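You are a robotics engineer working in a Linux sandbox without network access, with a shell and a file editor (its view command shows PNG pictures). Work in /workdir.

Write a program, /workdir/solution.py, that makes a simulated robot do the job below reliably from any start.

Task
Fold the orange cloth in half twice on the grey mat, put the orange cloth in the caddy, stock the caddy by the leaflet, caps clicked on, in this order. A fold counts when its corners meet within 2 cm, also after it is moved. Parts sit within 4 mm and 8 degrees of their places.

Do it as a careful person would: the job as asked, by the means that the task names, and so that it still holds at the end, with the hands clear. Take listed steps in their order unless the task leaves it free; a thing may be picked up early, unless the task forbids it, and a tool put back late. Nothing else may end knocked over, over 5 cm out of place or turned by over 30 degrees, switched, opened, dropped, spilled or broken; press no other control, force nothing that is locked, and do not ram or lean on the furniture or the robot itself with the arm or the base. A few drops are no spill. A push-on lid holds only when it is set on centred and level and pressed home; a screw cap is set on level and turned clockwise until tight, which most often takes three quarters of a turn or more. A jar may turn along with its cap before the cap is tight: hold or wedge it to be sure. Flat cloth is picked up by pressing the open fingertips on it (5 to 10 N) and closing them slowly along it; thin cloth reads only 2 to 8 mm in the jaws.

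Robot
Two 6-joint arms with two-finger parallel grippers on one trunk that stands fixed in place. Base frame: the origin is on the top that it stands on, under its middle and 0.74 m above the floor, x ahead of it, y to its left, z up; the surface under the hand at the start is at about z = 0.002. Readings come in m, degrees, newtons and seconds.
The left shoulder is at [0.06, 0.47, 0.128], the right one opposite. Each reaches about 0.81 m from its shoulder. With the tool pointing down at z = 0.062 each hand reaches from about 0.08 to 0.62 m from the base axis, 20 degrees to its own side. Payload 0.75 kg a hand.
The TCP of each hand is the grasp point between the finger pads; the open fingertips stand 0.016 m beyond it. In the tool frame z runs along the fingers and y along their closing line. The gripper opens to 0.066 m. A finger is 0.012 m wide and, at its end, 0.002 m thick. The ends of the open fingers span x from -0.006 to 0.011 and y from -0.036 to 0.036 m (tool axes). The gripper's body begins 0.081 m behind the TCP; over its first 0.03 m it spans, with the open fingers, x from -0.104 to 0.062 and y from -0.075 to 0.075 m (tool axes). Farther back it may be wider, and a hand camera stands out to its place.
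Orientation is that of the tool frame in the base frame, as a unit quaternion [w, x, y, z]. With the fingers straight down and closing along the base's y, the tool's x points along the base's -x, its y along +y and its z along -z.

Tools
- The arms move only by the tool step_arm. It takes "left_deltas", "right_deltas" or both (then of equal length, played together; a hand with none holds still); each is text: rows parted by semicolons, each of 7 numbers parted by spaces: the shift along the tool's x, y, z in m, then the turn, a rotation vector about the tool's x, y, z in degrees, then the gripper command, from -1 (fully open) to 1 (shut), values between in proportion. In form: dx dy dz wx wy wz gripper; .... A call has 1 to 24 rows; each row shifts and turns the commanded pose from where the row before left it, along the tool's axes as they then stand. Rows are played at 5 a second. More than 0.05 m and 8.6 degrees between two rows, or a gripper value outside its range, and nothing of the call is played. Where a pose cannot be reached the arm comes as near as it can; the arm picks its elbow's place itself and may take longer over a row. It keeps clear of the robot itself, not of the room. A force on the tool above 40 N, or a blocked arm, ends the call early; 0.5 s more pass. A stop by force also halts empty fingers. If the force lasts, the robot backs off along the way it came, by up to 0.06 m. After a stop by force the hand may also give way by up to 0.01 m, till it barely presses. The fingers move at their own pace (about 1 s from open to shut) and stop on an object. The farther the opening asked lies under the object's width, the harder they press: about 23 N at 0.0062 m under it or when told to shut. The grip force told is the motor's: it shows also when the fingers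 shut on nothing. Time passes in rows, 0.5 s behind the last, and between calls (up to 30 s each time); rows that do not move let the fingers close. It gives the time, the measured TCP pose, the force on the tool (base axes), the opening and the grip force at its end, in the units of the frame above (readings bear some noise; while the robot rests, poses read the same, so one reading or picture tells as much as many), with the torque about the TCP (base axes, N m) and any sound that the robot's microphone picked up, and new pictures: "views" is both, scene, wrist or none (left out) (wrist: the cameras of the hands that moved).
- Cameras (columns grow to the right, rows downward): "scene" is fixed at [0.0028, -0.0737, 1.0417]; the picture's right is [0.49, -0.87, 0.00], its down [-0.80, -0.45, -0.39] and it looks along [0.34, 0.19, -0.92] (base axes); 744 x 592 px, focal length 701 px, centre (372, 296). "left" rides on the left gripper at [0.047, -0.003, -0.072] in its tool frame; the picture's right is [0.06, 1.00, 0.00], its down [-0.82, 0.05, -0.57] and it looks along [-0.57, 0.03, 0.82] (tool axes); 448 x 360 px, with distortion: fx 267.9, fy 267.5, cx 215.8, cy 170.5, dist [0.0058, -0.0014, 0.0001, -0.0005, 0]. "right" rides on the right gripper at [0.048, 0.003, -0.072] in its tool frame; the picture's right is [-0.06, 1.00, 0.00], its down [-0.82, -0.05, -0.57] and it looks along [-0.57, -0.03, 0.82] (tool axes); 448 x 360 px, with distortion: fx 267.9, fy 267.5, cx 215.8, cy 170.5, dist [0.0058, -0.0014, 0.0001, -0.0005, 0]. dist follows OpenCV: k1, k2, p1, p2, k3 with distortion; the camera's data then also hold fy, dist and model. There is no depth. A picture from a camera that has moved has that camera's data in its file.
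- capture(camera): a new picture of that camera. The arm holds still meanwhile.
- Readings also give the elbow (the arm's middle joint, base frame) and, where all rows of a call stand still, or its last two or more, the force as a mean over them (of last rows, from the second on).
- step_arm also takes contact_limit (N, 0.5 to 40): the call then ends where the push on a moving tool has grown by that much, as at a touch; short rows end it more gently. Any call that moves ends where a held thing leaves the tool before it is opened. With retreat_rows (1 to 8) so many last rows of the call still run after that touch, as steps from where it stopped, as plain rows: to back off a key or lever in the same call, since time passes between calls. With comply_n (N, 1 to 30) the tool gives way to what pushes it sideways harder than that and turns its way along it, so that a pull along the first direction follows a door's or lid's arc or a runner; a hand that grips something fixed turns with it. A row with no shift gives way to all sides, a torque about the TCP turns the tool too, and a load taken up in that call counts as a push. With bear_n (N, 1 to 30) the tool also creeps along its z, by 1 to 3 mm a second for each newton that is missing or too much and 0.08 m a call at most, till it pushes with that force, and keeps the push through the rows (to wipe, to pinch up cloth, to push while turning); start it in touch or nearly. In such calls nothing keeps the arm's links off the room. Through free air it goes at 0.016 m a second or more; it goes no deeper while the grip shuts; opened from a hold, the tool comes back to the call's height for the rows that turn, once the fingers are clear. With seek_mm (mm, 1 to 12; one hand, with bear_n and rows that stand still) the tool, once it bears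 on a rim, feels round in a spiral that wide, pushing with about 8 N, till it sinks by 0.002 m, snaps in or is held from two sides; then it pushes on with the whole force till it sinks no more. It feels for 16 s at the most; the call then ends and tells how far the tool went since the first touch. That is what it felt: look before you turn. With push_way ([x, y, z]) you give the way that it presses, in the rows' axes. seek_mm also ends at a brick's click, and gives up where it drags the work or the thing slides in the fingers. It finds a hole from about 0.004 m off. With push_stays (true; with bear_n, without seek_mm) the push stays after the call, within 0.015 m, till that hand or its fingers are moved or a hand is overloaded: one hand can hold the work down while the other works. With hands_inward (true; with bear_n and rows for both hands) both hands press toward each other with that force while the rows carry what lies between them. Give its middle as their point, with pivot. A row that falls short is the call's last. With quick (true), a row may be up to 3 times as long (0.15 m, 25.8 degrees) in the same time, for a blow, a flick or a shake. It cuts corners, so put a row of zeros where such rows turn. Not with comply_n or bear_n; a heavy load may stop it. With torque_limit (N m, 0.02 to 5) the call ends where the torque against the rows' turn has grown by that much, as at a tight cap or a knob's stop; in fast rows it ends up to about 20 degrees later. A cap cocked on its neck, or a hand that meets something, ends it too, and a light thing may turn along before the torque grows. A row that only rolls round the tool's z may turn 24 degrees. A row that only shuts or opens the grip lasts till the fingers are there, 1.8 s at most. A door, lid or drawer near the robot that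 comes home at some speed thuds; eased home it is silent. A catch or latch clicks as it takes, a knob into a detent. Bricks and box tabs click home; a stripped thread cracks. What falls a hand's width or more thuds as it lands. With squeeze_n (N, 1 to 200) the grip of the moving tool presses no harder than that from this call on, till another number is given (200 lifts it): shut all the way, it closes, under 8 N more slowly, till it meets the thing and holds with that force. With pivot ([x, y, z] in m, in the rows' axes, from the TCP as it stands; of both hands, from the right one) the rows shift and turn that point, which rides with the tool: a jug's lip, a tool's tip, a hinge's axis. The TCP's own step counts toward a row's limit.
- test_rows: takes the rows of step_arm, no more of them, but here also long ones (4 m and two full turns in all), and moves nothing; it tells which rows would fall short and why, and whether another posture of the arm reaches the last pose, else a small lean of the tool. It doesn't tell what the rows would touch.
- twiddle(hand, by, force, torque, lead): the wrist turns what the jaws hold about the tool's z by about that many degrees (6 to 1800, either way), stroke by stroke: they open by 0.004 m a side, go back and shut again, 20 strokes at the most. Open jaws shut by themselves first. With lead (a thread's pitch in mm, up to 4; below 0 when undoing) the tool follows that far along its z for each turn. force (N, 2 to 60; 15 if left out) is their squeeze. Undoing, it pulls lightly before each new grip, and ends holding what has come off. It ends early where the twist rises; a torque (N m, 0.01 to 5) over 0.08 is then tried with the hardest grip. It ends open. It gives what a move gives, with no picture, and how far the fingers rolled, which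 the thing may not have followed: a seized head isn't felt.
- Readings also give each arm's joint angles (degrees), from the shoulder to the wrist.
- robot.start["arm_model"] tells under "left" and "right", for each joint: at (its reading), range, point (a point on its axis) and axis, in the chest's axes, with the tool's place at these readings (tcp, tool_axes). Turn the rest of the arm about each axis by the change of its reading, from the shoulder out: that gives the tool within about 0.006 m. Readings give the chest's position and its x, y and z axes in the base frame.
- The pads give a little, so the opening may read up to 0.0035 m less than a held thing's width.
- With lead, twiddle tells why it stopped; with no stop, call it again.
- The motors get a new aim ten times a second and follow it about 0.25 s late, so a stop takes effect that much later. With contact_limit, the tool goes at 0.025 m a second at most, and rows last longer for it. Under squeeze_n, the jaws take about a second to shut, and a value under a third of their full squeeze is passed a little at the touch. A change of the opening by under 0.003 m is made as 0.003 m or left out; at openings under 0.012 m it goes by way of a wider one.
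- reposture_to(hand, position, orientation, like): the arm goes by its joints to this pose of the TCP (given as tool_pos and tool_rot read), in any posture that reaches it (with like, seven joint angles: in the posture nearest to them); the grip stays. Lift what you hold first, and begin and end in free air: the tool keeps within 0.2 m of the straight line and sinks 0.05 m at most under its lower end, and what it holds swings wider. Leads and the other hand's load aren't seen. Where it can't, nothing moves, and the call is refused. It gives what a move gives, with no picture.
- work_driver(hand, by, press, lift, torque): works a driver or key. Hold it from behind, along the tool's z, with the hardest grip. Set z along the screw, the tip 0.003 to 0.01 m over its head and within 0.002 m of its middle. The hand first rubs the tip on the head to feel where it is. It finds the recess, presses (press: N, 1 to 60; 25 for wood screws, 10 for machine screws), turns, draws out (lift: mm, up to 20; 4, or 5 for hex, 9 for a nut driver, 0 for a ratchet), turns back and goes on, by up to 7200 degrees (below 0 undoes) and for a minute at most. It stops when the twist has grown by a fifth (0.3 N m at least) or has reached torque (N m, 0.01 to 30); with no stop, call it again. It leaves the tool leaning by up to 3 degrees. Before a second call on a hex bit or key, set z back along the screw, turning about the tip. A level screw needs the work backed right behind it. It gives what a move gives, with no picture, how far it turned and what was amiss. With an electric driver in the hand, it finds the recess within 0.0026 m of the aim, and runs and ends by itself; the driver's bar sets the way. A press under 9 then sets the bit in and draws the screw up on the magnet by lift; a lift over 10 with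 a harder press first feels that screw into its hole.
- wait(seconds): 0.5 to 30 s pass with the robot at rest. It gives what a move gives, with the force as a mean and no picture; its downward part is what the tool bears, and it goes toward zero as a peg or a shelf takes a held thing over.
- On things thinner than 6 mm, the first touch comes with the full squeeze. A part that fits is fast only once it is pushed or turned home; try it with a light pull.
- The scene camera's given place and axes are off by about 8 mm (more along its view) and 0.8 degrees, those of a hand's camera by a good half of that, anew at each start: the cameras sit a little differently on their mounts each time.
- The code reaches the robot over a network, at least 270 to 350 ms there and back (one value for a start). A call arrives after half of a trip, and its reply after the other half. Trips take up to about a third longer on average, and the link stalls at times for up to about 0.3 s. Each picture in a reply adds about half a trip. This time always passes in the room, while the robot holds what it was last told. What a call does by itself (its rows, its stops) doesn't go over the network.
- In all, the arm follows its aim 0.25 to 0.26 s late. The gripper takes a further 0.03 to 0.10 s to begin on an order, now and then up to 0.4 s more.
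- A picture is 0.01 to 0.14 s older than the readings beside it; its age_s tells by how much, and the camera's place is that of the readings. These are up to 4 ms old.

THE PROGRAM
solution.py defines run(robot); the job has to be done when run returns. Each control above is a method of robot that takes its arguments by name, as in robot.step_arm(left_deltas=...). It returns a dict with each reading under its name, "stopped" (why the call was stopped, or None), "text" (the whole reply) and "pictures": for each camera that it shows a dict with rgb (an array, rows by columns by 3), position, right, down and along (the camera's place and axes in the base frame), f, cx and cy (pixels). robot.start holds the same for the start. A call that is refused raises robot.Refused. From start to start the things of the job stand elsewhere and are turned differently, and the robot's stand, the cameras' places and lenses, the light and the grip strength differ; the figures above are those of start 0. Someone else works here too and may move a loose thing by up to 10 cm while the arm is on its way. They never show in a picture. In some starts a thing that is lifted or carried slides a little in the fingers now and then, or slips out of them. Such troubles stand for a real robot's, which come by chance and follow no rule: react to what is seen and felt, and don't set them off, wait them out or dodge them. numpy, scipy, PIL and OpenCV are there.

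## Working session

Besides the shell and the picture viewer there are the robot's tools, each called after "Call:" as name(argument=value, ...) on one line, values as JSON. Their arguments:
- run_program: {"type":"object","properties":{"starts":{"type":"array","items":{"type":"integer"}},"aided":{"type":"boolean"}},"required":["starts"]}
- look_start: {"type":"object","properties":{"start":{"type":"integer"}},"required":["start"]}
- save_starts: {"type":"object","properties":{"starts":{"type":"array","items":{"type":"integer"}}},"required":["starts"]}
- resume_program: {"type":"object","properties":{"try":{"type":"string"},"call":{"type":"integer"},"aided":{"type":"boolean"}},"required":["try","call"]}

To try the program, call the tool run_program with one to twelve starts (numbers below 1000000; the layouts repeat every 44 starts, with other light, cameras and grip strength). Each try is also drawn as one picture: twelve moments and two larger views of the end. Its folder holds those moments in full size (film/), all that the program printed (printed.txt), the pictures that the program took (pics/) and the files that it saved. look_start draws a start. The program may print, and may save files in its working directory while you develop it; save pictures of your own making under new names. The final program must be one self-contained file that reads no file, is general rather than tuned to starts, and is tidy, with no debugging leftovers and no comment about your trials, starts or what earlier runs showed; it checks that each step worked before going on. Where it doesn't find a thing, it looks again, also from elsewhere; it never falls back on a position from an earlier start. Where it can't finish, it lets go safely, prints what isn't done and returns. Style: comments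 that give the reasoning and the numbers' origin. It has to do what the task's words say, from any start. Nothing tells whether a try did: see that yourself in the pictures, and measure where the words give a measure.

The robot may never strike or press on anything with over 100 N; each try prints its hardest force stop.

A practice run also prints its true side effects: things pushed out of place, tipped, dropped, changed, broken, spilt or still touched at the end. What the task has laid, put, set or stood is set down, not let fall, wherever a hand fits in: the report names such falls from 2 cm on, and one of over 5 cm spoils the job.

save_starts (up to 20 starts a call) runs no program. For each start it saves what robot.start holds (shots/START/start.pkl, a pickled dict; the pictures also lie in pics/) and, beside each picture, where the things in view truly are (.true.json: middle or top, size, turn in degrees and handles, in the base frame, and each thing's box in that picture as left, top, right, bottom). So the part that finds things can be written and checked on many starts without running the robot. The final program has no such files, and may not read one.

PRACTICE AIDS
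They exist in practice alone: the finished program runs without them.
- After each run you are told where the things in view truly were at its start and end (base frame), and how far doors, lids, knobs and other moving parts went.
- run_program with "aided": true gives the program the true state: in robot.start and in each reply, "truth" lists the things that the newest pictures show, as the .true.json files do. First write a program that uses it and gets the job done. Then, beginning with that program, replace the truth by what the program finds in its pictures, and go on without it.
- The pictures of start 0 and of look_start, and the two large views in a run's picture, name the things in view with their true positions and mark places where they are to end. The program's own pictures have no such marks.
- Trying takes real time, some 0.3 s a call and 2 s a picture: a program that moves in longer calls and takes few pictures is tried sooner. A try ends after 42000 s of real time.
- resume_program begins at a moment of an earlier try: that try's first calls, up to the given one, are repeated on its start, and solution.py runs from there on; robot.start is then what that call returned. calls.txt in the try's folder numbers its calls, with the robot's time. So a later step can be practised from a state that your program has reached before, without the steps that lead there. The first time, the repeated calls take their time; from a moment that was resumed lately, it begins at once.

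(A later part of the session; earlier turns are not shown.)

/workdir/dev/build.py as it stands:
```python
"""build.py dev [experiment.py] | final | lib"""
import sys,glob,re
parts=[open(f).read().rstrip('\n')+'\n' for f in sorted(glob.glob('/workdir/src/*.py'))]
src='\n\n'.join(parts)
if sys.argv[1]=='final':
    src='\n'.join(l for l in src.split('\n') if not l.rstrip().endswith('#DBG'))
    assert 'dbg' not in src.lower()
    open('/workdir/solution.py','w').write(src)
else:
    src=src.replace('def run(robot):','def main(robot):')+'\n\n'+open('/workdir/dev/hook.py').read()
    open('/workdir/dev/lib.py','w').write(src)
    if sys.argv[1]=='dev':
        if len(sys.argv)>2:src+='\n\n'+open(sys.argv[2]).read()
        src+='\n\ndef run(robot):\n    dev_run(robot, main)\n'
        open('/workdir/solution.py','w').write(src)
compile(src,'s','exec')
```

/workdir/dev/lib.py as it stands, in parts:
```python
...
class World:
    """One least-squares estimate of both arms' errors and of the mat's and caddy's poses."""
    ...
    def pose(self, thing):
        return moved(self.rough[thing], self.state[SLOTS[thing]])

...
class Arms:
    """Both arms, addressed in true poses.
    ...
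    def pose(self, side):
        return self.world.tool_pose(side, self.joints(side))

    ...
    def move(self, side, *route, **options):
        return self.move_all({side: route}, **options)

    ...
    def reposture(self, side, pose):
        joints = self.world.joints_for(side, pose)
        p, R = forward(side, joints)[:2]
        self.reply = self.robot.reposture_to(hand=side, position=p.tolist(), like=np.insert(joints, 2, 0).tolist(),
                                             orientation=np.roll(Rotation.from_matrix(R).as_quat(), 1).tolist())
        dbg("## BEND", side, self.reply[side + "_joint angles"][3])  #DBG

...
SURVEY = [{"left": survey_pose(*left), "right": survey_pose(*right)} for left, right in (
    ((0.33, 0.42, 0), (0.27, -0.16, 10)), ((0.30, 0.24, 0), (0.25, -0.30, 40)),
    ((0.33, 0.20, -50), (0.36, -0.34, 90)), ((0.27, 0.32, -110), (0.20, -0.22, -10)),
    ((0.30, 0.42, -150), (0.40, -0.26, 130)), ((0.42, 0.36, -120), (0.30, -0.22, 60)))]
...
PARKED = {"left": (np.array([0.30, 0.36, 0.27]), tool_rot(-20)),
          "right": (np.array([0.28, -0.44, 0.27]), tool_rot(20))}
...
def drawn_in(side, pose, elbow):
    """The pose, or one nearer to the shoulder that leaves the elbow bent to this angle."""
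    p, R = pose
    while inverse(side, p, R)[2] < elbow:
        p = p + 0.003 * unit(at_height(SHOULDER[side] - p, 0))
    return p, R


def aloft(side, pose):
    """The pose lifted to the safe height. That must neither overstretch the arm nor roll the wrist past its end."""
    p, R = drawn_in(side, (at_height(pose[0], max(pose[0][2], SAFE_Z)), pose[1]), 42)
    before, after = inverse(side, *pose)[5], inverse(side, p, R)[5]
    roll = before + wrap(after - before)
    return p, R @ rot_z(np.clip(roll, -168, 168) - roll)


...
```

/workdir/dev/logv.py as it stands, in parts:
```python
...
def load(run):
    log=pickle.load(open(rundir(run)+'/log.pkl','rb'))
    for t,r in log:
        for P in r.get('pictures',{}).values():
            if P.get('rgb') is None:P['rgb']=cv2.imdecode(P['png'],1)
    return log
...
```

```bash
cd /workdir; cat src/a_kin.py; ls runs/148_start105; cat dev/x53.py; cat dev/hook.py
```

```text
"""Fold a cloth twice, lay it in the caddy and stock the caddy as its leaflet shows.

Lengths are in m and angles in degrees. Poses are (position, rotation matrix) in the base frame.
"""
import itertools

import cv2
import numpy as np
from scipy import ndimage
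from scipy.optimize import least_squares
from scipy.spatial.transform import Rotation


class Trouble(Exception):
    """A step that cannot be finished."""


# ---------------------------------------------------------------------------------------------
# Geometry and kinematics
# ---------------------------------------------------------------------------------------------

UP = np.array([0.0, 0.0, 1.0])
FINGERS_DOWN = np.diag([-1.0, 1.0, -1.0])

# The chain of robot.start["arm_model"] with all joints at zero: a turning base, shoulder, elbow
# and a wrist whose three axes meet in one point.
SHOULDER = {"left": np.array([0.06, 0.47, 0.128]), "right": np.array([0.06, -0.47, 0.128])}
UPPER_ARM = np.array([0.0595, 0.0, 0.3])
FOREARM = 0.3
WRIST_TO_TCP = 0.2
JOINT_RANGE = np.array([[-175, 175], [-104, 70], [2, 178], [-175, 175], [-105, 126], [-175, 175]])

# The gripper. The middle of the fingertips' end lies 0.016 beyond the TCP and, as they span x
# from -0.006 to 0.011, a little to the camera's side.
FULL_OPENING = 0.066
TIP = np.array([0.0023, 0.0, 0.016])
CAMERA_AT = np.array([0.047, 0.0, -0.072])
CAMERA_LOOKS = np.array([-0.573, 0.0, 0.819])


def rot_y(angle):
    c, s = np.cos(np.radians(angle)), np.sin(np.radians(angle))
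    return np.array([[c, 0, s], [0, 1, 0], [-s, 0, c]])


def rot_z(angle):
    c, s = np.cos(np.radians(angle)), np.sin(np.radians(angle))
    return np.array([[c, -s, 0], [s, c, 0], [0, 0, 1]])


def rot(vector):
    """The matrix of a rotation vector."""
    return cv2.Rodrigues(np.radians(np.asarray(vector, float)))[0]


def rotvec(matrix):
    return Rotation.from_matrix(matrix).as_rotvec(degrees=True)


def norm(v):
    return np.linalg.norm(v, axis=-1)


def unit(v):
    return v / (norm(v)[..., None] + 1e-12)


def heading(v):
    return np.degrees(np.arctan2(v[1], v[0]))


def toward(angle):
    """The level unit vector with this heading."""
    return rot_z(angle)[:, 0]


def wrap(angle, period=360):
    return (angle + period / 2) % period - period / 2


def at_height(p, z):
    return np.array([p[0], p[1], z])


def tool_rot(yaw, lean=0.0, bank=0.0):
    """Fingers down with the camera looking along yaw; lean swings the tips forward along yaw.

    The closing line stays level, so that both fingertips meet a flat top together, unless bank
    swings the tips to the left.
    """
    return rot_z(yaw) @ rot([bank, 0, 0]) @ rot_y(-lean) @ FINGERS_DOWN


def forward(side, q):
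    """TCP position and rotation at joint angles q, with each joint's point and axis."""
    base = rot_z(q[0])
    upper = base @ rot_y(q[1])
    fore = upper @ rot_y(q[2])
    rolled = fore @ rot_z(q[3])
    bent = rolled @ rot_y(q[4])
    tool = bent @ rot_z(q[5])
    elbow = SHOULDER[side] + upper @ UPPER_ARM
    wrist = elbow + fore[:, 2] * FOREARM
    points = np.array([SHOULDER[side], SHOULDER[side], elbow, wrist, wrist, wrist])
    axes = np.array([UP, base[:, 1], upper[:, 1], fore[:, 2], rolled[:, 1], bent[:, 2]])
    return wrist + tool[:, 2] * WRIST_TO_TCP, tool, points, axes


def inverse(side, p, R):
    """Joint angles for a TCP pose, elbow up and wrist bent down. Out of reach: arm straight."""
    wrist = p - R[:, 2] * WRIST_TO_TCP - SHOULDER[side]
    upper = norm(UPPER_ARM)
    offset = np.degrees(np.arctan2(UPPER_ARM[0], UPPER_ARM[2]))
    cos_bend = (wrist @ wrist - upper ** 2 - FOREARM ** 2) / (2 * upper * FOREARM)
    bend = np.arccos(np.clip(cos_bend, -1, 1))
    slant = np.arctan2(norm(wrist[:2]), wrist[2])
    slant -= np.arctan2(FOREARM * np.sin(bend), upper + FOREARM * np.cos(bend))
    q = [heading(wrist), np.degrees(slant) - offset, np.degrees(bend) + offset]
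    M = (rot_z(q[0]) @ rot_y(q[1] + q[2])).T @ R
    return np.array(q + [heading(M[:, 2]), np.degrees(np.arccos(np.clip(M[2, 2], -1, 1))),
                         heading([-M[2, 0], M[2, 1]])])


def reachable(side, p, R, margin=6):
    """The margin covers the joints' zero errors; the last joint also keeps 8 degrees for a short stroke.

    A nearly straight elbow or wrist is shunned: there small steps of the tool ask for large turns of the joints.
    """
    q = inverse(side, p, R)
    inside = np.all(q > JOINT_RANGE[:, 0] + margin) and np.all(q < JOINT_RANGE[:, 1] - margin)
    return bool(inside and q[2] > 28 + margin and q[4] > 15 and abs(q[3]) < 100 and abs(q[5]) < 167 - margin)


def jacobian(side, q):
    """TCP shift (m) and turn (rad) for one radian of each joint."""
    p, _, points, axes = forward(side, q)
    return np.hstack([np.cross(axes, p - points), axes]).T


def gravity_torque(side, q):
    """The joints' load from rough link masses; only its run with the posture matters."""
    _, R, points, axes = forward(side, q)
    elbow, wrist = points[2], points[3]
    links = [(2, 0.8, (SHOULDER[side] + elbow) / 2), (3, 0.6, (elbow + wrist) / 2),
             (5, 0.5, wrist + R[:, 2] * 0.07), (6, 0.1, wrist + R @ [-0.06, 0, 0.1])]
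    torque = np.zeros(6)
    for joints, mass, centre in links:
        arm = centre - points[:joints]
        torque[:joints] += 9.81 * mass * (arm[:, 0] * axes[:joints, 1] - arm[:, 1] * axes[:joints, 0])
    return torque


def between(side, start, end, fractions):
    """Poses on the straight way. The tool rolls the way round that its last joint allows."""
    (p0, R0), (p1, R1) = start, end
    swing, roll = swing_and_roll(side, start, end)
    return [(p0 + (p1 - p0) * t, rot(swing * t) @ R0 @ rot_z(roll * t)) for t in fractions]


def swing_and_roll(side, start, end):
    R0, R1 = start[1], end[1]
    axis = np.cross(R0[:, 2], R1[:, 2])
    swing = unit(axis) * np.degrees(np.arctan2(norm(axis), R0[:, 2] @ R1[:, 2]))
    roll = heading(((rot(swing) @ R0).T @ R1)[:, 0])
    by_joint = inverse(side, *end)[5] - inverse(side, *start)[5]
    return swing, roll + 360 * np.round((by_joint - roll) / 360)


def looking_at(target, yaw, lean, height):
    """The TCP pose at this height whose camera has the target in the middle of its picture."""
    R = tool_rot(yaw, lean)
    ray, offset = R @ CAMERA_LOOKS, R @ CAMERA_AT
    return target - ray * (height + offset[2] - target[2]) / -ray[2] - offset, R
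calls.txt
dbg
dbg.txt
film
film.png
log.pkl
pics
printed.txt
solution.py
state_laid_113.pkl
state_laid_131.pkl
state_laid_160.pkl
state_laid_186.pkl
state_laid_206.pkl
state_laid_212.pkl
state_laid_239.pkl
state_laid_259.pkl
state_laid_271.pkl
state_laid_393.pkl
state_laid_40.pkl
state_laid_419.pkl
state_laid_439.pkl
state_laid_450.pkl
state_laid_461.pkl
state_laid_60.pkl
state_laid_71.pkl
state_packet_352.pkl
state_packet_525.pkl
state_strip_290.pkl
state_strip_482.pkl
state_strip_91.pkl
state_survey_27.pkl
state_tray_372.pkl
state_tray_544.pkl
_st=is_stowed;_n=[0]
def is_stowed(sheet,world):
    _n[0]+=1
    return _st(sheet,world) and _n[0]>1
_pk=is_packet
def is_packet(sheet):
    return _pk(sheet) and (_n[0]!=1 or sheet.middle[1]<0.05)
def main(robot):
    arms = Arms(robot, World()); room=Room(arms.world)
    views = survey(arms); dbg_save("survey", arms)
    find_loose(arms, room, [view for view in views if view.side == HAND][:len(SURVEY)])
    fold_and_stow(arms, room); withdraw(arms)
# ---- dev only ----
import pickle, os, sys, time, traceback
np.set_printoptions(precision=4, suppress=True, linewidth=220)
LOG = []; TAG = ['']; OFF = [0]
def dbg(*a):
    with open('dbg.txt', 'a') as f: print(*a, file=f)
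def dbg_tag(t): TAG[0] = t; dbg('##', t)
def dbg_img(name, im):
    os.makedirs('dbg', exist_ok=True); cv2.imwrite('dbg/%03d_%s.jpg' % (len(LOG) - 1, name), im)
def dbg_move(arms, tracks, options):
    r = arms.reply; LOG[-1][1]['_state'] = arms.world.state.copy()
    extra = [l for l in r['text'].split('\n') if not l.startswith(('left_', 'right_', 'chest', 'left joints', 'right joints', 'time_s', 'truth', 'stops so far'))]
    g=hands_gap({s:arms.pose(s) for s in SHOULDER})
    if g<.012:dbg('## GAP %.0f'%(g*1e3))
    for s in tracks:
        dbg('%3d %4.0f' % (len(LOG) - 1, r['time_s']), s[0], 'n%d' % len(tracks[s]), np.round(arms.tip(s), 4), 'e', np.round(difference(arms.pose(s), arms.world.tool_pose(s, tracks[s][-1][0])), 1), 'F', r[s + '_contact_force'], 'op', r[s + '_opening'], r[s + '_grasp_force'], options or '', str(extra)[:300] if extra else '')
def dbg_truth(name):
    for _, r in LOG[::-1]:
        for t in r.get('truth', []):
            if t['name'] == name: return t
class Rec:
    def __init__(s, robot):
        s.r = robot; s.start = robot.start; s.Refused = robot.Refused; LOG.append(('start', dict(robot.start)))
    def __getattr__(s, name):
        def f(**k):
            r = getattr(s.r, name)(**k); d = dict(r); d['_call'] = (name, k); LOG.append((TAG[0], d)); return r
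        return f
def dbg_key(r): return tuple(np.round(np.r_[r['time_s'], r['left_tool_pos'], r['right_tool_pos']], 4).tolist())
def dbg_save(name, arms, **extra):
    """state for resuming at the present call"""
    a = {k: v for k, v in vars(arms).items() if k not in ('robot', 'world', 'reply')}
    pickle.dump((dbg_key(arms.reply), dict(vars(arms.world)), a, extra), open('state_%s_%d.pkl' % (name, OFF[0] + len(LOG) - 1), 'wb'))
    dbg('saved', name, OFF[0] + len(LOG) - 1, arms.reply['time_s'])
def dbg_resume(robot):
    """arms, extra for a resumed try, or None"""
    import glob
    if robot.start['time_s'] == 0: return None
    key = np.array(dbg_key(robot.start)); best = None
    for f in glob.glob('/workdir/runs/*/state_*.pkl'):
        try: k, w, a, extra = pickle.load(open(f, 'rb'))
        except Exception: continue
        d = np.abs(np.array(k) - key) @ np.r_[0.001, np.ones(6)]
        if best is None or d < best[0]: best = d, f, w, a, extra
    d, f, w, a, extra = best; dbg('resumed', f, d); OFF[0] = int(f[:-4].split('_')[-1])
    world = World(); vars(world).update(w); arms = Arms(robot, world); vars(arms).update({k: v for k, v in a.items() if k not in ('told', 'lead')})
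    return arms, extra
def dbg_begin(robot):
    got = dbg_resume(robot)
    if got: return got[0]
    arms = Arms(robot, World()); survey(arms); w = arms.world
    for s in SHOULDER: dbg(s, np.round(w.arm(s), 1))
    for t, n in (('mat', 'grey mat'), ('caddy', 'teal cleaning caddy')): dbg(t, w.pose(t)[0], heading(w.pose(t)[1][:, 0]), dbg_truth(n))
    dbg_save('survey', arms); return arms
def dev_run(robot, main):
    try: main(Rec(robot))
    except Exception: dbg(traceback.format_exc()); print(traceback.format_exc().split("\n")[-2][-120:])
    finally:
        for _, r in LOG:
            if 'pictures' in r: r['pictures'] = {c: {**P, 'rgb': None, 'png': cv2.imencode('.png', P['rgb'])[1]} for c, P in r['pictures'].items()}
        pickle.dump(LOG, open('log.pkl', 'wb'))
LIKE = []
def dbg_like(*a): LIKE.append(a)
SH=dict(zip(['bottle','blower','tube','pot','blue cap','black cap','lid'],['white spray bottle','red air blower','yellow swab tube','green putty pot','blue bottle cap','black tube cap','green pot lid']))
def dbg_name(): return os.getcwd().split('/')[-1].replace('start','')
def dbg_part(v,poses,tag):
    if not LOG:return
    im=cv2.resize(np.ascontiguousarray(v.rgb[...,::-1]),None,fx=2,fy=2,interpolation=cv2.INTER_CUBIC)
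    P=[PARTS[n].outline(v,p)[0] for n,p in poses]+[v.world.point('caddy',e.at) for e in(CADDY_EDGES,RIM_EDGES)];P=np.vstack(P)
    for p in v.pixels(P)[v.depth(P)>.02]:cv2.circle(im,tuple(np.clip((p+.5)*2-.5,-1e4,1e4).round().astype(int).tolist()),2,(255,0,255),-1)
    cv2.putText(im,dbg_name()+' %d '%(len(LOG)-1)+tag,(3,40),0,1.4,(0,255,255),3);dbg_img('P_'+tag.replace(' ',''),im)
def dbg_lost(arms,name,load):
    dbg('## LOST',name,'held' if load else 'pick',arms.reply['stopped'])
    if 'truth' in LOG[0][1]:arms.robot.capture(camera='scene');dbg(dbg_truth(SH[name]))
def dbg_result(arms,room,name):
    if 'truth' not in LOG[0][1]:return
    arms.robot.capture(camera='left');t=dbg_truth(SH[name]);c=dbg_truth('teal cleaning caddy');own=(np.array(t['centre'])-c['centre'])@rot_z(c['yaw'])
    dbg('## RESULT',name,((np.r_[own[:2],t['foot_top_z'][0]]-room.stocked[name])*1e3).round(1),t['tilt'],'caddy',c['centre'][:2],c['yaw'])
def dbg_held(arms,load,own=None):
    v=arms.view('left');dbg_part(v,[(load.name,load.pose(v.tool))],'held '+load.name)
    if 'truth' not in LOG[0][1]:return
    t=dbg_truth(SH[load.name]);c=dbg_truth('teal cleaning caddy');f=load.pose(arms.pose('left'))[0]
    tp=arms.world.point('caddy',(at_height(np.array(t['centre'])-c['centre'],0))@rot_z(c['yaw']))
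    d=(at_height(tp,t['foot_top_z'][0])-f)@arms.pose('left')[1]
    dbg('true',(d*1e3).round(1),t['tilt'],'' if own is None else ('off',((tp-arms.world.point('caddy',own))@arms.pose('left')[1]*1e3)[:2].round(1).tolist()))
def dbg_at(arms,load,aim,f=''):
    dbg("at",f,((load.pose(arms.pose(HAND))[0]-aim)@arms.pose(HAND)[1]*[1e3,1e3,-1e3]).round(1),arms.reply["left_contact_force"][2],(arms.reply["stopped"] or "")[:12],arms.snaps)
HEMS=[]
def dbg_hem(e,d):HEMS.append((e,d))
VIEWS=[[]];CORN=[None]
def dbg_views(v):VIEWS[0]=v
def dbg_shift(arms):
    t=dbg_truth('grey mat');p,R=arms.world.pose('mat');A=rot_z(wrap(heading(R[:,0])-90,180))
    return lambda q:at_height(p+A@(np.array(q)-t['top']),q[2])
def dbg_corners(arms):
    t=dbg_truth('orange cloth')
    if not t:return np.zeros((0,3))
    f=dbg_shift(arms);c=CORN[0]=np.array([f(q) for q in t['own_corners']])
    dbg('cloth',(c*1e3).round().astype(int).tolist(),t['lies_open'],t['top_z'],'sides',(norm(c-np.roll(c,1,0))*1e3).round().astype(int),'diag',(norm(c[:2]-c[2:])*1e3).round().astype(int))
    return c
def dbg_pair(d,corners,way=0):
    c=CORN[0];f=lambda p:'?' if c is None else (lambda d:str(d.argmin()) if d.min()<.012 else '%d~'%d.argmin() if d.min()<.03 else 'x')(norm(c[:,:2]-p[:2]))
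    dbg('## pair','%d%s'%(d,'b' if way<0 else 'f'),'-'.join(f(v[0]) for v in corners.values()))
def dbg_plan(x):dbg('plan',[{s[0]:np.round(np.r_[st[s][0][:2]*1e3,wrap(st[s][1][0]),st[s][1][1:]]).astype(int).tolist() for s in st} if st else None for st in x])
def dbg_look(arms,sh,folds,way=None):
    tag=['heap' if len([1 for t,_ in LOG if t])==0 else 'laid','strip','packet','tray'][folds];dbg_tag(tag);c=dbg_corners(arms)
    sides,gaps=sh.shape([0,FOLD_WAY,FOLD_WAY,FOLD_WAY][folds]);m=''
    if len(c) and folds:
        D=norm(c[:,None]-c);m='MIS %d'%(1e3*(np.sort(D,1)[:,1].max() if folds==1 else D.max()))
    dbg('sheet %s %.3f'%(tag,sh.area),(sides*1e3).round().astype(int).tolist(),(gaps*1e3).round().astype(int).tolist(),m,'unseen',sh.unseen,'fur',sh.furrows())
    dbg_sheet(sh,c,tag,.19 if folds<2 else .12);dbg_save(tag,arms)
def dbg_sheet(sh,c,tag,half=.19):
    cell=half/300;u=np.arange(half,-half,-cell)[:600];m=sh.middle;X,Y=np.meshgrid(m[0]+u,m[1]+u,indexing='ij');P=np.stack([X,Y,X*0+.004],-1)
    acc=np.zeros((600,600,3));n=np.zeros((600,600,1))
    for v in VIEWS[0]:
        px=v.pixels(P).astype(np.float32);im=cv2.remap(np.ascontiguousarray(v.rgb[...,::-1]),px[...,0],px[...,1],cv2.INTER_CUBIC);s=v.sees(P)[...,None];acc+=im*s;n+=s
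    im=(acc/np.maximum(n,1)).astype(np.uint8);f=lambda p:(int((m[1]+half-p[1])/cell),int((m[0]+half-p[0])/cell))
    for k,p in enumerate(c):cv2.circle(im,f(p),4,(0,255,0),2);cv2.putText(im,str(k),f(p),0,1,(255,255,255),2)
    cv2.putText(im,dbg_name()+' '+tag,(3,40),0,1.4,(0,255,255),3);dbg_img('S_'+tag,im)

FILM=[0]
def dbg_leg(arms,k):
    if not FILM[0]:return
    r=arms.robot.capture(camera='scene');P=r['pictures']['scene'];t=dbg_truth('orange cloth');c=np.array(t['own_corners']);D=norm(c[:,None]-c)
    m=np.array(t['centre'])-P['position'];u=int(P['cx']+P['f']*(m@P['right'])/(m@P['along']));v=int(P['cy']+P['f']*(m@P['down'])/(m@P['along']))
    im=np.pad(P['rgb'][...,::-1],((200,200),(200,200),(0,0)))[v+90:v+310,u+90:u+310];im=cv2.resize(np.ascontiguousarray(im),(600,600),interpolation=cv2.INTER_CUBIC)
    cv2.putText(im,'leg%d %d'%(k,D.max()*1e3),(3,40),0,1.4,(0,255,255),3);dbg_img('S_leg',im);dbg('leg',k,(c*1e3).round().astype(int).tolist(),[(arms.tip(s)*1e3).round().astype(int).tolist() for s in SHOULDER])
def variant(V):
    """next variant of a batch of resumes"""
    try:k=int(open('/workdir/dev/count').read())
    except Exception:k=0
    open('/workdir/dev/count','w').write(str(k+1));dbg('pinch variant',V[k%len(V)]);return V[k%len(V)]

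def dbg_snap(arms,name,side='right'):
    im=cv2.resize(np.ascontiguousarray(arms.view(side).rgb[0:300,70:370,::-1]),(600,600),interpolation=cv2.INTER_CUBIC);cv2.putText(im,dbg_name()+' '+name,(3,40),0,1.4,(0,255,255),3);dbg_img('T_'+name.replace(' ',''),im)
REL={}
def dbg_rel(arms,tag,inward=None):
    """corners as upper 1, lower 1, lower 2, upper 2: outward, along, up"""
    if 'truth' not in LOG[0][1]:return
    arms.robot.capture(camera='scene');c=np.array(dbg_truth('orange cloth')['own_corners'])
    if inward is not None:REL['u']=-toward(inward)
    u=REL['u'];v=np.cross(UP,u)
    if tag=='start':
        a=[k for k in range(4) if c[k]@v>c.mean(0)@v];pairs=[(k,[j for j in((k+1)%4,(k-1)%4) if j not in a][0]) for k in a];pairs.sort(key=lambda p:-c[list(p),2].sum()-.3*(c[list(p)]@u).sum())
        REL['k']=[pairs[0][0],pairs[1][0],pairs[1][1],pairs[0][1]]
    c=c[REL['k']]
    if inward is not None:REL['o']=c[1:3].mean(0)
    o=REL['o'];dbg('rel',tag,(np.c_[(c-o)@u,(c-o)@v,c[:,2]]*1e3).round().astype(int).tolist())
def dbg_ends(arms,points,ways,tag):
    for p,way in zip(points,ways):
        R=tool_rot(way,0);cam=at_height(p,.13)-toward(way)*.045;pose=cam-R@[.047,0,-.072],R;arms.jaws['right']=FULL_OPENING
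        if reachable('right',*pose):
            travel(arms,{'right':pose},look=True);dbg_snap(arms,tag);LOG[-1][1]['_end']=(tag,p,way)

def dbg_second(st,page):
    f=lambda R:'%d/%d'%(np.degrees(np.arcsin(R[0,2])),np.degrees(np.arcsin(R[1,2])))
    dbg('theta',st and [int(wrap(a)) for a in st['left'][1]],page and ' '.join(f(R) for _,R in page['left'])+' R '+f(page['right'][-1][1]))

MORE=[0]
def dbg_more(arms,tag,side='right'):
    if MORE[0]:
        if tag in('wall','o40','up'):dbg_rel(arms,tag)
        dbg_snap(arms,'m'+tag,side)
        if tag in('low','o40','up'):dbg_snap(arms,'m'+tag+'r','right')
def dbg_trail(arms):
    if not MORE[0]:return
    arms.robot.capture(camera='scene');c=np.array(dbg_truth('orange cloth')['own_corners']);d=arms.tip('left')-c.mean(0);h=heading(d)
    c=c[REL['k']] if REL else c;f=(c[:2].mean(0)-c[2:].mean(0))@rot_z(h)
    dbg('pinch h%d m%d f%d,%d'%(h,1e3*norm(c[:,None]-c).max(),f[0]*1e3,f[1]*1e3))
```

```bash
cd /workdir; python - <<'E'
import pickle, numpy as np
L=pickle.load(open('runs/148_start105/log.pkl','rb'))
print(L[0][1]['right_joint angles'], L[0][1]['right_tool_pos'], L[0][1]['right_tool_rot'])
for i,(t,r) in enumerate(L[:30]):
    if '_call' in r:
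        n,k=r['_call']
        ex=[l for l in r['text'].split('\n') if not l.startswith(('left_', 'right_', 'chest', 'left joints', 'right joints', 'time_s', 'truth', 'stops so far'))]
        print(i,n,r['time_s'],r['right_joint angles'],r['right_tool_pos'], ({a:np.round(b,3).tolist() for a,b in k.items() if a!='hand'} if n=='reposture_to' else ''), str(ex)[:250])
am=L[0][1]['arm_model']['right']
print(am)
E
```

```text
[64.5, 52.0, 0.0, 9.1, 0.1, 119.8, 64.4] [0.2888, 0.0108, 0.2113] [-0.003, -0.002, 1.0, -0.006]
1 reposture_to 2.1 [64.5, 54.2, 0.0, 3.7, 0.1, 125.8, 64.4] [0.2833, -0.0008, 0.2156] {'position': [0.25, -0.07, 0.211], 'like': [64.545, 17.186, 0.0, 70.09, 0.013, 93.493, 64.317], 'orientation': [-0.003, -0.002, 1.0, -0.006]} []
2 reposture_to 3.5 [64.5, 54.2, 0.0, 3.7, 0.1, 125.8, 64.4] [0.2831, -0.0008, 0.2154] {'position': [0.212, -0.15, 0.216], 'like': [64.513, 1.502, 0.0, 90.625, 0.064, 91.459, 64.398], 'orientation': [-0.014, -0.001, 1.0, -0.028]} []
3 step_arm 6.3 [59.9, 51.6, 0.0, 3.5, 5.6, 125.9, 60.5] [0.3046, -0.0173, 0.2403]  ['stopped in row 7 (right hand): the arm was blocked; the commanded pose is now the measured one']
4 step_arm 7.3 [59.9, 51.6, 0.0, 3.5, 5.6, 125.9, 60.5] [0.3046, -0.0173, 0.2401]  ['right hand out of reach, approached as far as the arm can: row 1 (row 1: joint 3, 5 at its end (1 is at the shoulder); short by 0.029 m and 2.0 degrees)']
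5 step_arm 8.8 [59.9, 51.6, 0.0, 3.5, 5.7, 125.9, 60.5] [0.3046, -0.0172, 0.2398]  ['right hand out of reach, approached as far as the arm can: row 1 (row 1: joint 3, 5 at its end (1 is at the shoulder); short by 0.028 m and 4.0 degrees)']
6 step_arm 10.3 [59.8, 51.7, 0.0, 3.5, 5.7, 125.9, 60.5] [0.3047, -0.0174, 0.2397]  ['right hand out of reach, approached as far as the arm can: row 1 (row 1: joint 3, 5 at its end (1 is at the shoulder); short by 0.023 m and 6.0 degrees)']
7 step_arm 11.7 [59.8, 51.7, 0.0, 3.5, 5.7, 125.9, 60.5] [0.3047, -0.0174, 0.2395]  ['right hand out of reach, approached as far as the arm can: row 1 (row 1: joint 3, 5 at its end (1 is at the shoulder); short by 0.013 m and 1.0 degrees)']
8 step_arm 13.3 [59.8, 50.5, 0.0, 7.1, 5.3, 124.3, 59.7] [0.306, -0.0164, 0.2342]  ['right hand out of reach, approached as far as the arm can: row 1 (row 1: joint 3, 5 at its end (1 is at the shoulder); short by 0.01 m and 5.0 degrees)']Traceback (most recent call last):
  File "<stdin>", line 8, in <module>
KeyError: 'time_s'
```

```bash
cd /workdir; python - <<'E'
import pickle, numpy as np
L=pickle.load(open('runs/148_start105/log.pkl','rb'))
print(L[1][1]['text']); print(L[1][1]['stopped']); print(L[2][1]['text'])
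for i,(t,r) in enumerate(L[:60]):
    if '_call' in r and 'time_s' in r and i>7:
        n,k=r['_call']
        ex=[l for l in r['text'].split('\n') if not l.startswith(('left_', 'right_', 'chest', 'left joints', 'right joints', 'time_s', 'truth', 'stops so far'))]
        print(i,n,r['time_s'],r['right_joint angles'],r['right_tool_pos'], ({a:np.round(b,3).tolist() for a,b in k.items() if a!='hand'} if n=='reposture_to' else ''), str(ex)[:100])
        if n=='reposture_to': print(r['text']); break
am=L[0][1]['arm_model']['right']
print(am)
E
```

```text
time_s: 2.1
left_tool_pos: [0.4119, 0.3463, 0.2343]
left_tool_rot: [-0.007, 0.002, 1.0, 0.003]
left_contact_force: [-0.4, -0.2, -0.3]
left_torque: [0.04, -0.03, 0.0]
left_opening: 0.0659
left_grasp_force: 0.2
left_joint angles: [19.4, 3.2, 0.0, 84.9, 0.0, 92.8, 19.1]
left_elbow: [0.1319, 0.4451, 0.424]
right_tool_pos: [0.2833, -0.0008, 0.2156]
right_tool_rot: [-0.014, -0.001, 1.0, -0.028]
right_contact_force: [9.4, 19.8, 13.2]
right_torque: [0.25, -0.12, 0.02]
right_opening: 0.0659
right_grasp_force: 0.0
right_joint angles: [64.5, 54.2, 0.0, 3.7, 0.1, 125.8, 64.4]
right_elbow: [0.18, -0.219, 0.2551]
chest position: [0.0001, -0.0001, 0.1279]
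chest axes: [[1.0, 0.0, 0.0], [0.0, 1.0, 0.0], [0.0, 0.0, 1.0]]
None
time_s: 3.5
left_tool_pos: [0.4119, 0.3463, 0.2343]
left_tool_rot: [-0.007, 0.002, 1.0, 0.003]
left_contact_force: [-0.6, 0.1, -0.8]
left_torque: [0.01, -0.06, -0.04]
left_opening: 0.0659
left_grasp_force: 0.1
left_joint angles: [19.4, 3.2, 0.0, 84.9, 0.0, 92.8, 19.1]
left_elbow: [0.1319, 0.4451, 0.424]
right_tool_pos: [0.2831, -0.0008, 0.2154]
right_tool_rot: [-0.015, -0.002, 0.999, -0.029]
right_contact_force: [9.5, 20.4, 10.7]
right_torque: [0.75, -0.4, 0.0]
right_opening: 0.0659
right_grasp_force: 0.1
right_joint angles: [64.5, 54.2, 0.0, 3.7, 0.1, 125.8, 64.4]
right_elbow: [0.18, -0.219, 0.2551]
chest position: [0.0001, -0.0001, 0.1279]
chest axes: [[1.0, 0.0, 0.0], [0.0, 1.0, 0.0], [0.0, 0.0, 1.0]]
8 step_arm 13.3 [59.8, 50.5, 0.0, 7.1, 5.3, 124.3, 59.7] [0.306, -0.0164, 0.2342]  ['right hand out of reach, approached as far as the arm can: row 1 (row 1: joint 3, 5 at its end (1 
11 step_arm 15.4 [59.8, 50.3, 0.0, 7.6, 5.2, 124.1, 59.7] [0.306, -0.0164, 0.2339]  ['right hand out of reach, approached as far as the arm can: row 1 (row 1: joint 3, 5 at its end (1 
12 step_arm 23.4 [59.8, 50.1, 0.0, 7.8, 5.2, 124.0, 59.7] [0.3057, -0.0169, 0.2354]  ['right hand out of reach, approached as far as the arm can: row 1 (row 1: joint 3, 5 at its end (1 
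13 step_arm 24.6 [59.8, 50.0, 0.0, 7.4, 5.2, 124.2, 59.7] [0.3057, -0.0172, 0.2378]  ['right hand out of reach, approached as far as the arm can: row 1 (row 1: joint 3, 5 at its end (1 
14 step_arm 25.8 [59.8, 50.0, 0.0, 7.4, 5.2, 124.2, 59.7] [0.3057, -0.0173, 0.2381]  ['right hand out of reach, approached as far as the arm can: row 1 (row 1: joint 3, 5 at its end (1 
15 step_arm 27.0 [59.8, 49.9, 0.0, 7.4, 5.2, 124.2, 59.7] [0.3058, -0.0175, 0.2385]  ['right hand out of reach, approached as far as the arm can: row 1 (row 1: joint 3, 5 at its end (1 
16 step_arm 28.4 [59.8, 50.5, 0.0, 4.5, 5.1, 125.4, 58.2] [0.3057, -0.0189, 0.2461]  ['right hand out of reach, approached as far as the arm can: row 1 (row 1: joint 3, 5 at its end (1 
17 step_arm 29.5 [59.7, 50.9, 0.0, 4.0, 5.3, 125.7, 58.3] [0.306, -0.0191, 0.2446]  ['right hand out of reach, approached as far as the arm can: row 1 (row 1: joint 3, 5 at its end (1 
18 step_arm 30.7 [59.7, 50.9, 0.0, 4.0, 5.3, 125.7, 58.3] [0.3061, -0.0191, 0.2444]  ['right hand out of reach, approached as far as the arm can: row 1 (row 1: joint 3, 5 at its end (1 
19 step_arm 32.0 [59.7, 50.9, 0.0, 4.0, 5.3, 125.7, 58.3] [0.3061, -0.019, 0.2442]  ['right hand out of reach, approached as far as the arm can: row 1 (row 1: joint 3, 5 at its end (1 
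20 step_arm 37.0 [59.7, 51.0, 0.0, 4.0, 5.3, 125.7, 58.3] [0.3065, -0.0191, 0.2435]  []
21 step_arm 40.7 [59.7, 51.0, 0.0, 4.0, 5.3, 125.7, 58.3] [0.3066, -0.019, 0.2431]  []
22 step_arm 44.3 [59.7, 51.1, 0.0, 4.0, 5.3, 125.7, 58.3] [0.3066, -0.019, 0.2427]  []
23 step_arm 47.7 [59.7, 51.1, 0.0, 4.0, 5.3, 125.7, 58.3] [0.3067, -0.0189, 0.2424]  []
24 step_arm 53.5 [59.7, 51.2, 0.0, 4.0, 5.3, 125.7, 58.3] [0.3066, -0.0189, 0.2418]  []
25 step_arm 54.5 [59.7, 51.2, 0.0, 4.0, 5.3, 125.7, 58.3] [0.3066, -0.0189, 0.2417]  []
26 step_arm 57.5 [59.7, 51.2, 0.0, 4.0, 5.3, 125.7, 58.3] [0.3067, -0.0189, 0.2415]  []
27 step_arm 60.5 [59.6, 51.2, 0.0, 4.0, 5.3, 125.7, 58.3] [0.3068, -0.0189, 0.2413]  []
28 reposture_to 65.9 [59.2, 14.2, 0.0, 71.1, 4.0, 97.7, 54.0] [0.2632, -0.1023, 0.2296] {'position': [0.263, -0.105, 0.242], 'like': [59.077, 12.535, 0.0, 71.053, 3.906, 97.537, 53.976], 'orientation': [-0.034, -0.049, 0.998, 0.01]} []
time_s: 65.9
left_tool_pos: [0.2987, 0.3625, 0.2594]
left_tool_rot: [-0.021, 0.178, 0.984, 0.01]
left_contact_force: [-3.7, 0.4, -1.7]
left_torque: [-0.08, -0.03, 0.03]
left_opening: 0.0659
left_grasp_force: 0.0
left_joint angles: [24.7, -16.5, 0.0, 101.4, -0.5, 97.7, 4.0]
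left_elbow: [0.035, 0.482, 0.4332]
right_tool_pos: [0.2632, -0.1023, 0.2296]
right_tool_rot: [-0.044, -0.049, 0.998, -0.003]
right_contact_force: [4.2, 7.0, 2.0]
right_torque: [-0.12, 0.08, 0.01]
right_opening: 0.0659
right_grasp_force: 0.1
right_joint angles: [59.2, 14.2, 0.0, 71.1, 4.0, 97.7, 54.0]
right_elbow: [0.1269, -0.3567, 0.404]
chest position: [0.0001, -0.0001, 0.1279]
chest axes: [[1.0, 0.0, 0.0], [0.0, 1.0, 0.0], [0.0, 0.0, 1.0]]
stops so far: 1
{'at': [64.53, 51.96, 0.0, 9.13, 0.09, 119.77, 64.36], 'range': [[-175.0, 175.0], [-104.0, 70.0], [0.0, 0.0], [2.0, 178.0], [-175.0, 175.0], [-105.0, 126.0], [-175.0, 175.0]], 'point': [[0.06, -0.47, -0.048], [0.06, -0.47, 0.0], [0.06, -0.47, 0.0], [0.1774, -0.2236, 0.138], [0.2526, -0.0655, 0.2347], [0.2903, 0.0135, 0.283], [0.2895, 0.0122, 0.1783]], 'axis': [[0.0, 0.0, 1.0], [-0.9028, 0.43, 0.0], [0.0, 0.0, 0.0], [-0.9028, 0.43, 0.0], [0.3764, 0.7903, 0.4834], [-0.9032, 0.4293, 0.0013], [-0.0077, -0.013, -0.9999]], 'slides': [False, False, False, False, False, False, False], 'tcp': [0.2888, 0.0109, 0.0833], 'tool_axes': [[-1.0, -0.003, 0.0069], [-0.0031, 0.9999, -0.013], [-0.0069, -0.013, -0.9999]]}
```

```bash
cd /workdir; cat > dev/x54.py <<'E'
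def main(robot):
    arms = Arms(robot, World())
    def st(t): print(t, arms.reply['time_s'], arms.reply['right_joint angles'], arms.reply['right_tool_pos'], arms.reply.get('stopped'))
    st('start')
    try:
        arms.reposture('right', PARKED['right']); st('parked')
    except Exception as e: print(e)
    arms.reply=robot.wait(seconds=2); st('wait')
    if arms.reply['right_joint angles'][3]<15:
        arms.reposture('right', SURVEY[0]['right']); st('survey0')
E
python dev/build.py dev dev/x54.py; python - <<'E'
import pickle,glob
for f in sorted(glob.glob('/workdir/shots/*/start.pkl')):
    s=pickle.load(open(f,'rb')); print(f.split('/')[-2], s['left_joint angles'][3], s['right_joint angles'][3], end=' | ')
E
```

```text
0 81.1 46.1 | 1 97.8 99.2 | 10 82.7 25.3 | 105 84.9 9.1 | 11 85.5 33.5 | 12 84.5 99.2 | 13 87.4 46.4 | 14 89.2 47.8 | 15 84.7 99.1 | 16 75.7 36.9 | 17 89.7 99.1 | 18 82.4 99.2 | 19 84.9 33.5 | 2 81.9 40.4 | 3 79.7 29.8 | 4 81.8 23.4 | 5 78.1 45.3 | 6 95.8 42.0 | 7 76.7 48.2 | 8 87.8 24.3 | 9 87.3 19.0 | 
```

Call:
run_program(starts=[105], aided=true)

```text
start 105: the program ran to its end; ended at 8 s after 3 calls; force stops 0; side effects: none; picture: runs/149_start105/film.png
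truly, at the start (base frame, m): orange cloth middle [0.431, -0.144, 0.02], its own corners [[0.322, -0.104, 0.007], [0.384, -0.17, 0.003], [0.5, -0.24, 0.006], [0.483, -0.031, 0.004]], 35% lying open; grey mat top [0.375, -0.095, 0.002], turned -90.0 degrees; caddy top [0.446, 0.25, 0.004], turned -90.0 degrees; white spray bottle middle [0.24, 0.187, 0.048], turned -80.0 degrees; red air blower middle [0.48, 0.435, 0.059], turned -172.0 degrees; yellow swab tube middle [0.109, 0.022, 0.039], turned 126.0 degrees; green putty pot middle [0.256, 0.382, 0.022], turned 5.0 degrees; blue bottle cap middle [0.481, 0.493, 0.015], turned -103.0 degrees; black tube cap middle [0.356, 0.419, 0.009], turned -126.0 degrees; green pot lid middle [0.165, 0.356, 0.008], turned -104.0 degrees; teal cleaning caddy middle [0.415, 0.25, 0.017], turned -90.0 degrees; leaflet middle [0.644, 0.335, 0.133], turned -90.0 degrees
truly, at the end (base frame, m): orange cloth middle [0.431, -0.144, 0.02], its own corners [[0.322, -0.104, 0.007], [0.384, -0.17, 0.003], [0.5, -0.24, 0.006], [0.483, -0.031, 0.004]], 35% lying open; grey mat top [0.375, -0.095, 0.002], turned -90.0 degrees; caddy top [0.446, 0.25, 0.004], turned -90.0 degrees; white spray bottle middle [0.24, 0.187, 0.048], turned -80.0 degrees; red air blower middle [0.48, 0.435, 0.059], turned -172.0 degrees; yellow swab tube middle [0.109, 0.022, 0.039], turned 126.0 degrees; green putty pot middle [0.256, 0.382, 0.022], turned 5.0 degrees; blue bottle cap middle [0.481, 0.493, 0.015], turned -103.0 degrees; black tube cap middle [0.356, 0.419, 0.009], turned -126.0 degrees; green pot lid middle [0.165, 0.356, 0.008], turned -104.0 degrees; teal cleaning caddy middle [0.415, 0.25, 0.017], turned -90.0 degrees; leaflet middle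 [0.644, 0.335, 0.133], turned -90.0 degrees; yellow data lead middle [0.33, -0.403, 0.002]
start 0.0 [64.5, 52.0, 0.0, 9.1, 0.1, 119.8, 64.4] [0.2888, 0.0108, 0.2113] None
parked 2.8 [30.8, 43.0, 0.0, 2.1, 1.8, 126.6, 18.7] [0.4781, -0.215, 0.3204] None
wait 5.6 [30.8, 43.0, 0.0, 2.2, 1.8, 126.6, 18.7] [0.4777, -0.215, 0.3212] None
survey0 7.5 [51.2, 46.7, 0.0, 3.1, 15.0, 126.1, 51.4] [0.3402, -0.055, 0.2889] None
```

```bash
cd /workdir; cat > dev/x54.py <<'E'
def main(robot):
    arms = Arms(robot, World())
    def st(t): print(t, arms.reply['time_s'], arms.reply['right_joint angles'], arms.reply['right_tool_pos'], arms.reply.get('stopped'), [l[:150] for l in arms.reply['text'].split('\n') if 'reach' in l])
    st('start')
    goal=drawn_in('right', aloft('right', arms.pose('right')), 70)
    for k in range(3):
        arms.move('right', goal); st('rows')
        if arms.reply['right_joint angles'][3]>15: break
        arms.reposture('right', goal); st('rep')
        if arms.reply['right_joint angles'][3]>15: break
E
python dev/build.py dev dev/x54.py
```

```text
(no output)
```

Call:
run_program(starts=[105])

```text
start 105: the program ran to its end; ended at 9 s after 6 calls; force stops 0; side effects: none; picture: runs/150_start105/film.png
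truly, at the start (base frame, m): orange cloth middle [0.431, -0.144, 0.02], its own corners [[0.322, -0.104, 0.007], [0.384, -0.17, 0.003], [0.5, -0.24, 0.006], [0.483, -0.031, 0.004]], 35% lying open; grey mat top [0.375, -0.095, 0.002], turned -90.0 degrees; caddy top [0.446, 0.25, 0.004], turned -90.0 degrees; white spray bottle middle [0.24, 0.187, 0.048], turned -80.0 degrees; red air blower middle [0.48, 0.435, 0.059], turned -172.0 degrees; yellow swab tube middle [0.109, 0.022, 0.039], turned 126.0 degrees; green putty pot middle [0.256, 0.382, 0.022], turned 5.0 degrees; blue bottle cap middle [0.481, 0.493, 0.015], turned -103.0 degrees; black tube cap middle [0.356, 0.419, 0.009], turned -126.0 degrees; green pot lid middle [0.165, 0.356, 0.008], turned -104.0 degrees; teal cleaning caddy middle [0.415, 0.25, 0.017], turned -90.0 degrees; leaflet middle [0.644, 0.335, 0.133], turned -90.0 degrees
truly, at the end (base frame, m): orange cloth middle [0.431, -0.144, 0.02], its own corners [[0.322, -0.104, 0.007], [0.384, -0.17, 0.003], [0.5, -0.24, 0.006], [0.483, -0.031, 0.004]], 35% lying open; grey mat top [0.375, -0.095, 0.002], turned -90.0 degrees; caddy top [0.446, 0.25, 0.004], turned -90.0 degrees; white spray bottle middle [0.24, 0.187, 0.048], turned -80.0 degrees; red air blower middle [0.48, 0.435, 0.059], turned -172.0 degrees; yellow swab tube middle [0.109, 0.022, 0.039], turned 126.0 degrees; green putty pot middle [0.256, 0.382, 0.022], turned 5.0 degrees; blue bottle cap middle [0.481, 0.493, 0.015], turned -103.0 degrees; black tube cap middle [0.356, 0.419, 0.009], turned -126.0 degrees; green pot lid middle [0.165, 0.356, 0.008], turned -104.0 degrees; teal cleaning caddy middle [0.415, 0.25, 0.017], turned -90.0 degrees; leaflet middle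 [0.644, 0.335, 0.133], turned -90.0 degrees
start 0.0 [64.5, 52.0, 0.0, 9.1, 0.1, 119.8, 64.4] [0.2888, 0.0108, 0.2113] None []
rows 1.6 [64.5, 54.6, 0.0, 3.7, 0.1, 125.8, 64.4] [0.2836, -0.0004, 0.2113] None []
rep 2.6 [64.5, 54.6, 0.0, 3.7, 0.1, 125.8, 64.4] [0.2836, -0.0004, 0.2114] None []
rows 4.0 [64.5, 54.6, 0.0, 3.7, 0.1, 125.8, 64.4] [0.2836, -0.0004, 0.2115] None []
rep 5.6 [64.5, 54.6, 0.0, 3.7, 0.1, 125.8, 64.4] [0.2837, -0.0004, 0.2116] None []
rows 7.0 [64.5, 54.6, 0.0, 3.7, 0.1, 125.8, 64.4] [0.2837, -0.0005, 0.2116] None []
rep 8.5 [64.5, 54.6, 0.0, 3.7, 0.1, 125.8, 64.4] [0.2838, -0.0005, 0.2117] None []
```

```bash
cd /workdir; python - <<'E'
import pickle, numpy as np
for run in ('147_start105',):
  L=pickle.load(open('runs/%s/log.pkl'%run,'rb'))
  n0=0
  for i,(t,r) in enumerate(L[:60]):
    if '_call' in r and 'time_s' in r:
        n,k=r['_call']
        ex=[l for l in r['text'].split('\n') if not l.startswith(('left_', 'right_', 'chest', 'left joints', 'right joints', 'time_s', 'truth', 'stops so far'))]
        if i<5 or n=='reposture_to': print(i,n,r['time_s'],r['right_joint angles'],r['right_tool_pos'],r['right_contact_force'], len(k.get('right_deltas','').split(';')), str(ex)[:130])
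E
```

```text
1 reposture_to 1.6 [64.5, 55.4, 0.0, 3.7, 0.1, 125.7, 64.4] [0.2841, 0.0009, 0.2046] [9.4, 19.9, 12.9] 1 []
2 step_arm 4.5 [57.1, 52.1, 0.0, 3.7, 8.7, 125.8, 56.5] [0.3194, -0.0246, 0.236] [5.5, 10.5, 8.5] 8 ['stopped in row 8 (right hand): the arm was blocked; the commanded pose is now the measured one']
3 step_arm 5.6 [57.1, 52.1, 0.0, 3.7, 8.7, 125.8, 56.5] [0.3195, -0.0246, 0.2357] [7.0, 10.8, 7.9] 6 ['right hand out of reach, approached as far as the arm can: row 1 (row 1: joint 3, 5 at its end (1 is at the shoulder); short by 
4 step_arm 7.0 [57.1, 52.1, 0.0, 3.8, 8.7, 125.8, 56.5] [0.3195, -0.0246, 0.2355] [5.9, 9.5, 8.1] 11 ['right hand out of reach, approached as far as the arm can: row 1 (row 1: joint 3, 5 at its end (1 is at the shoulder); short by 
27 reposture_to 60.8 [57.1, 35.4, 0.0, 38.8, 6.7, 110.0, 50.8] [0.3113, -0.0417, 0.2224] [2.3, 3.3, 2.1] 1 []
```

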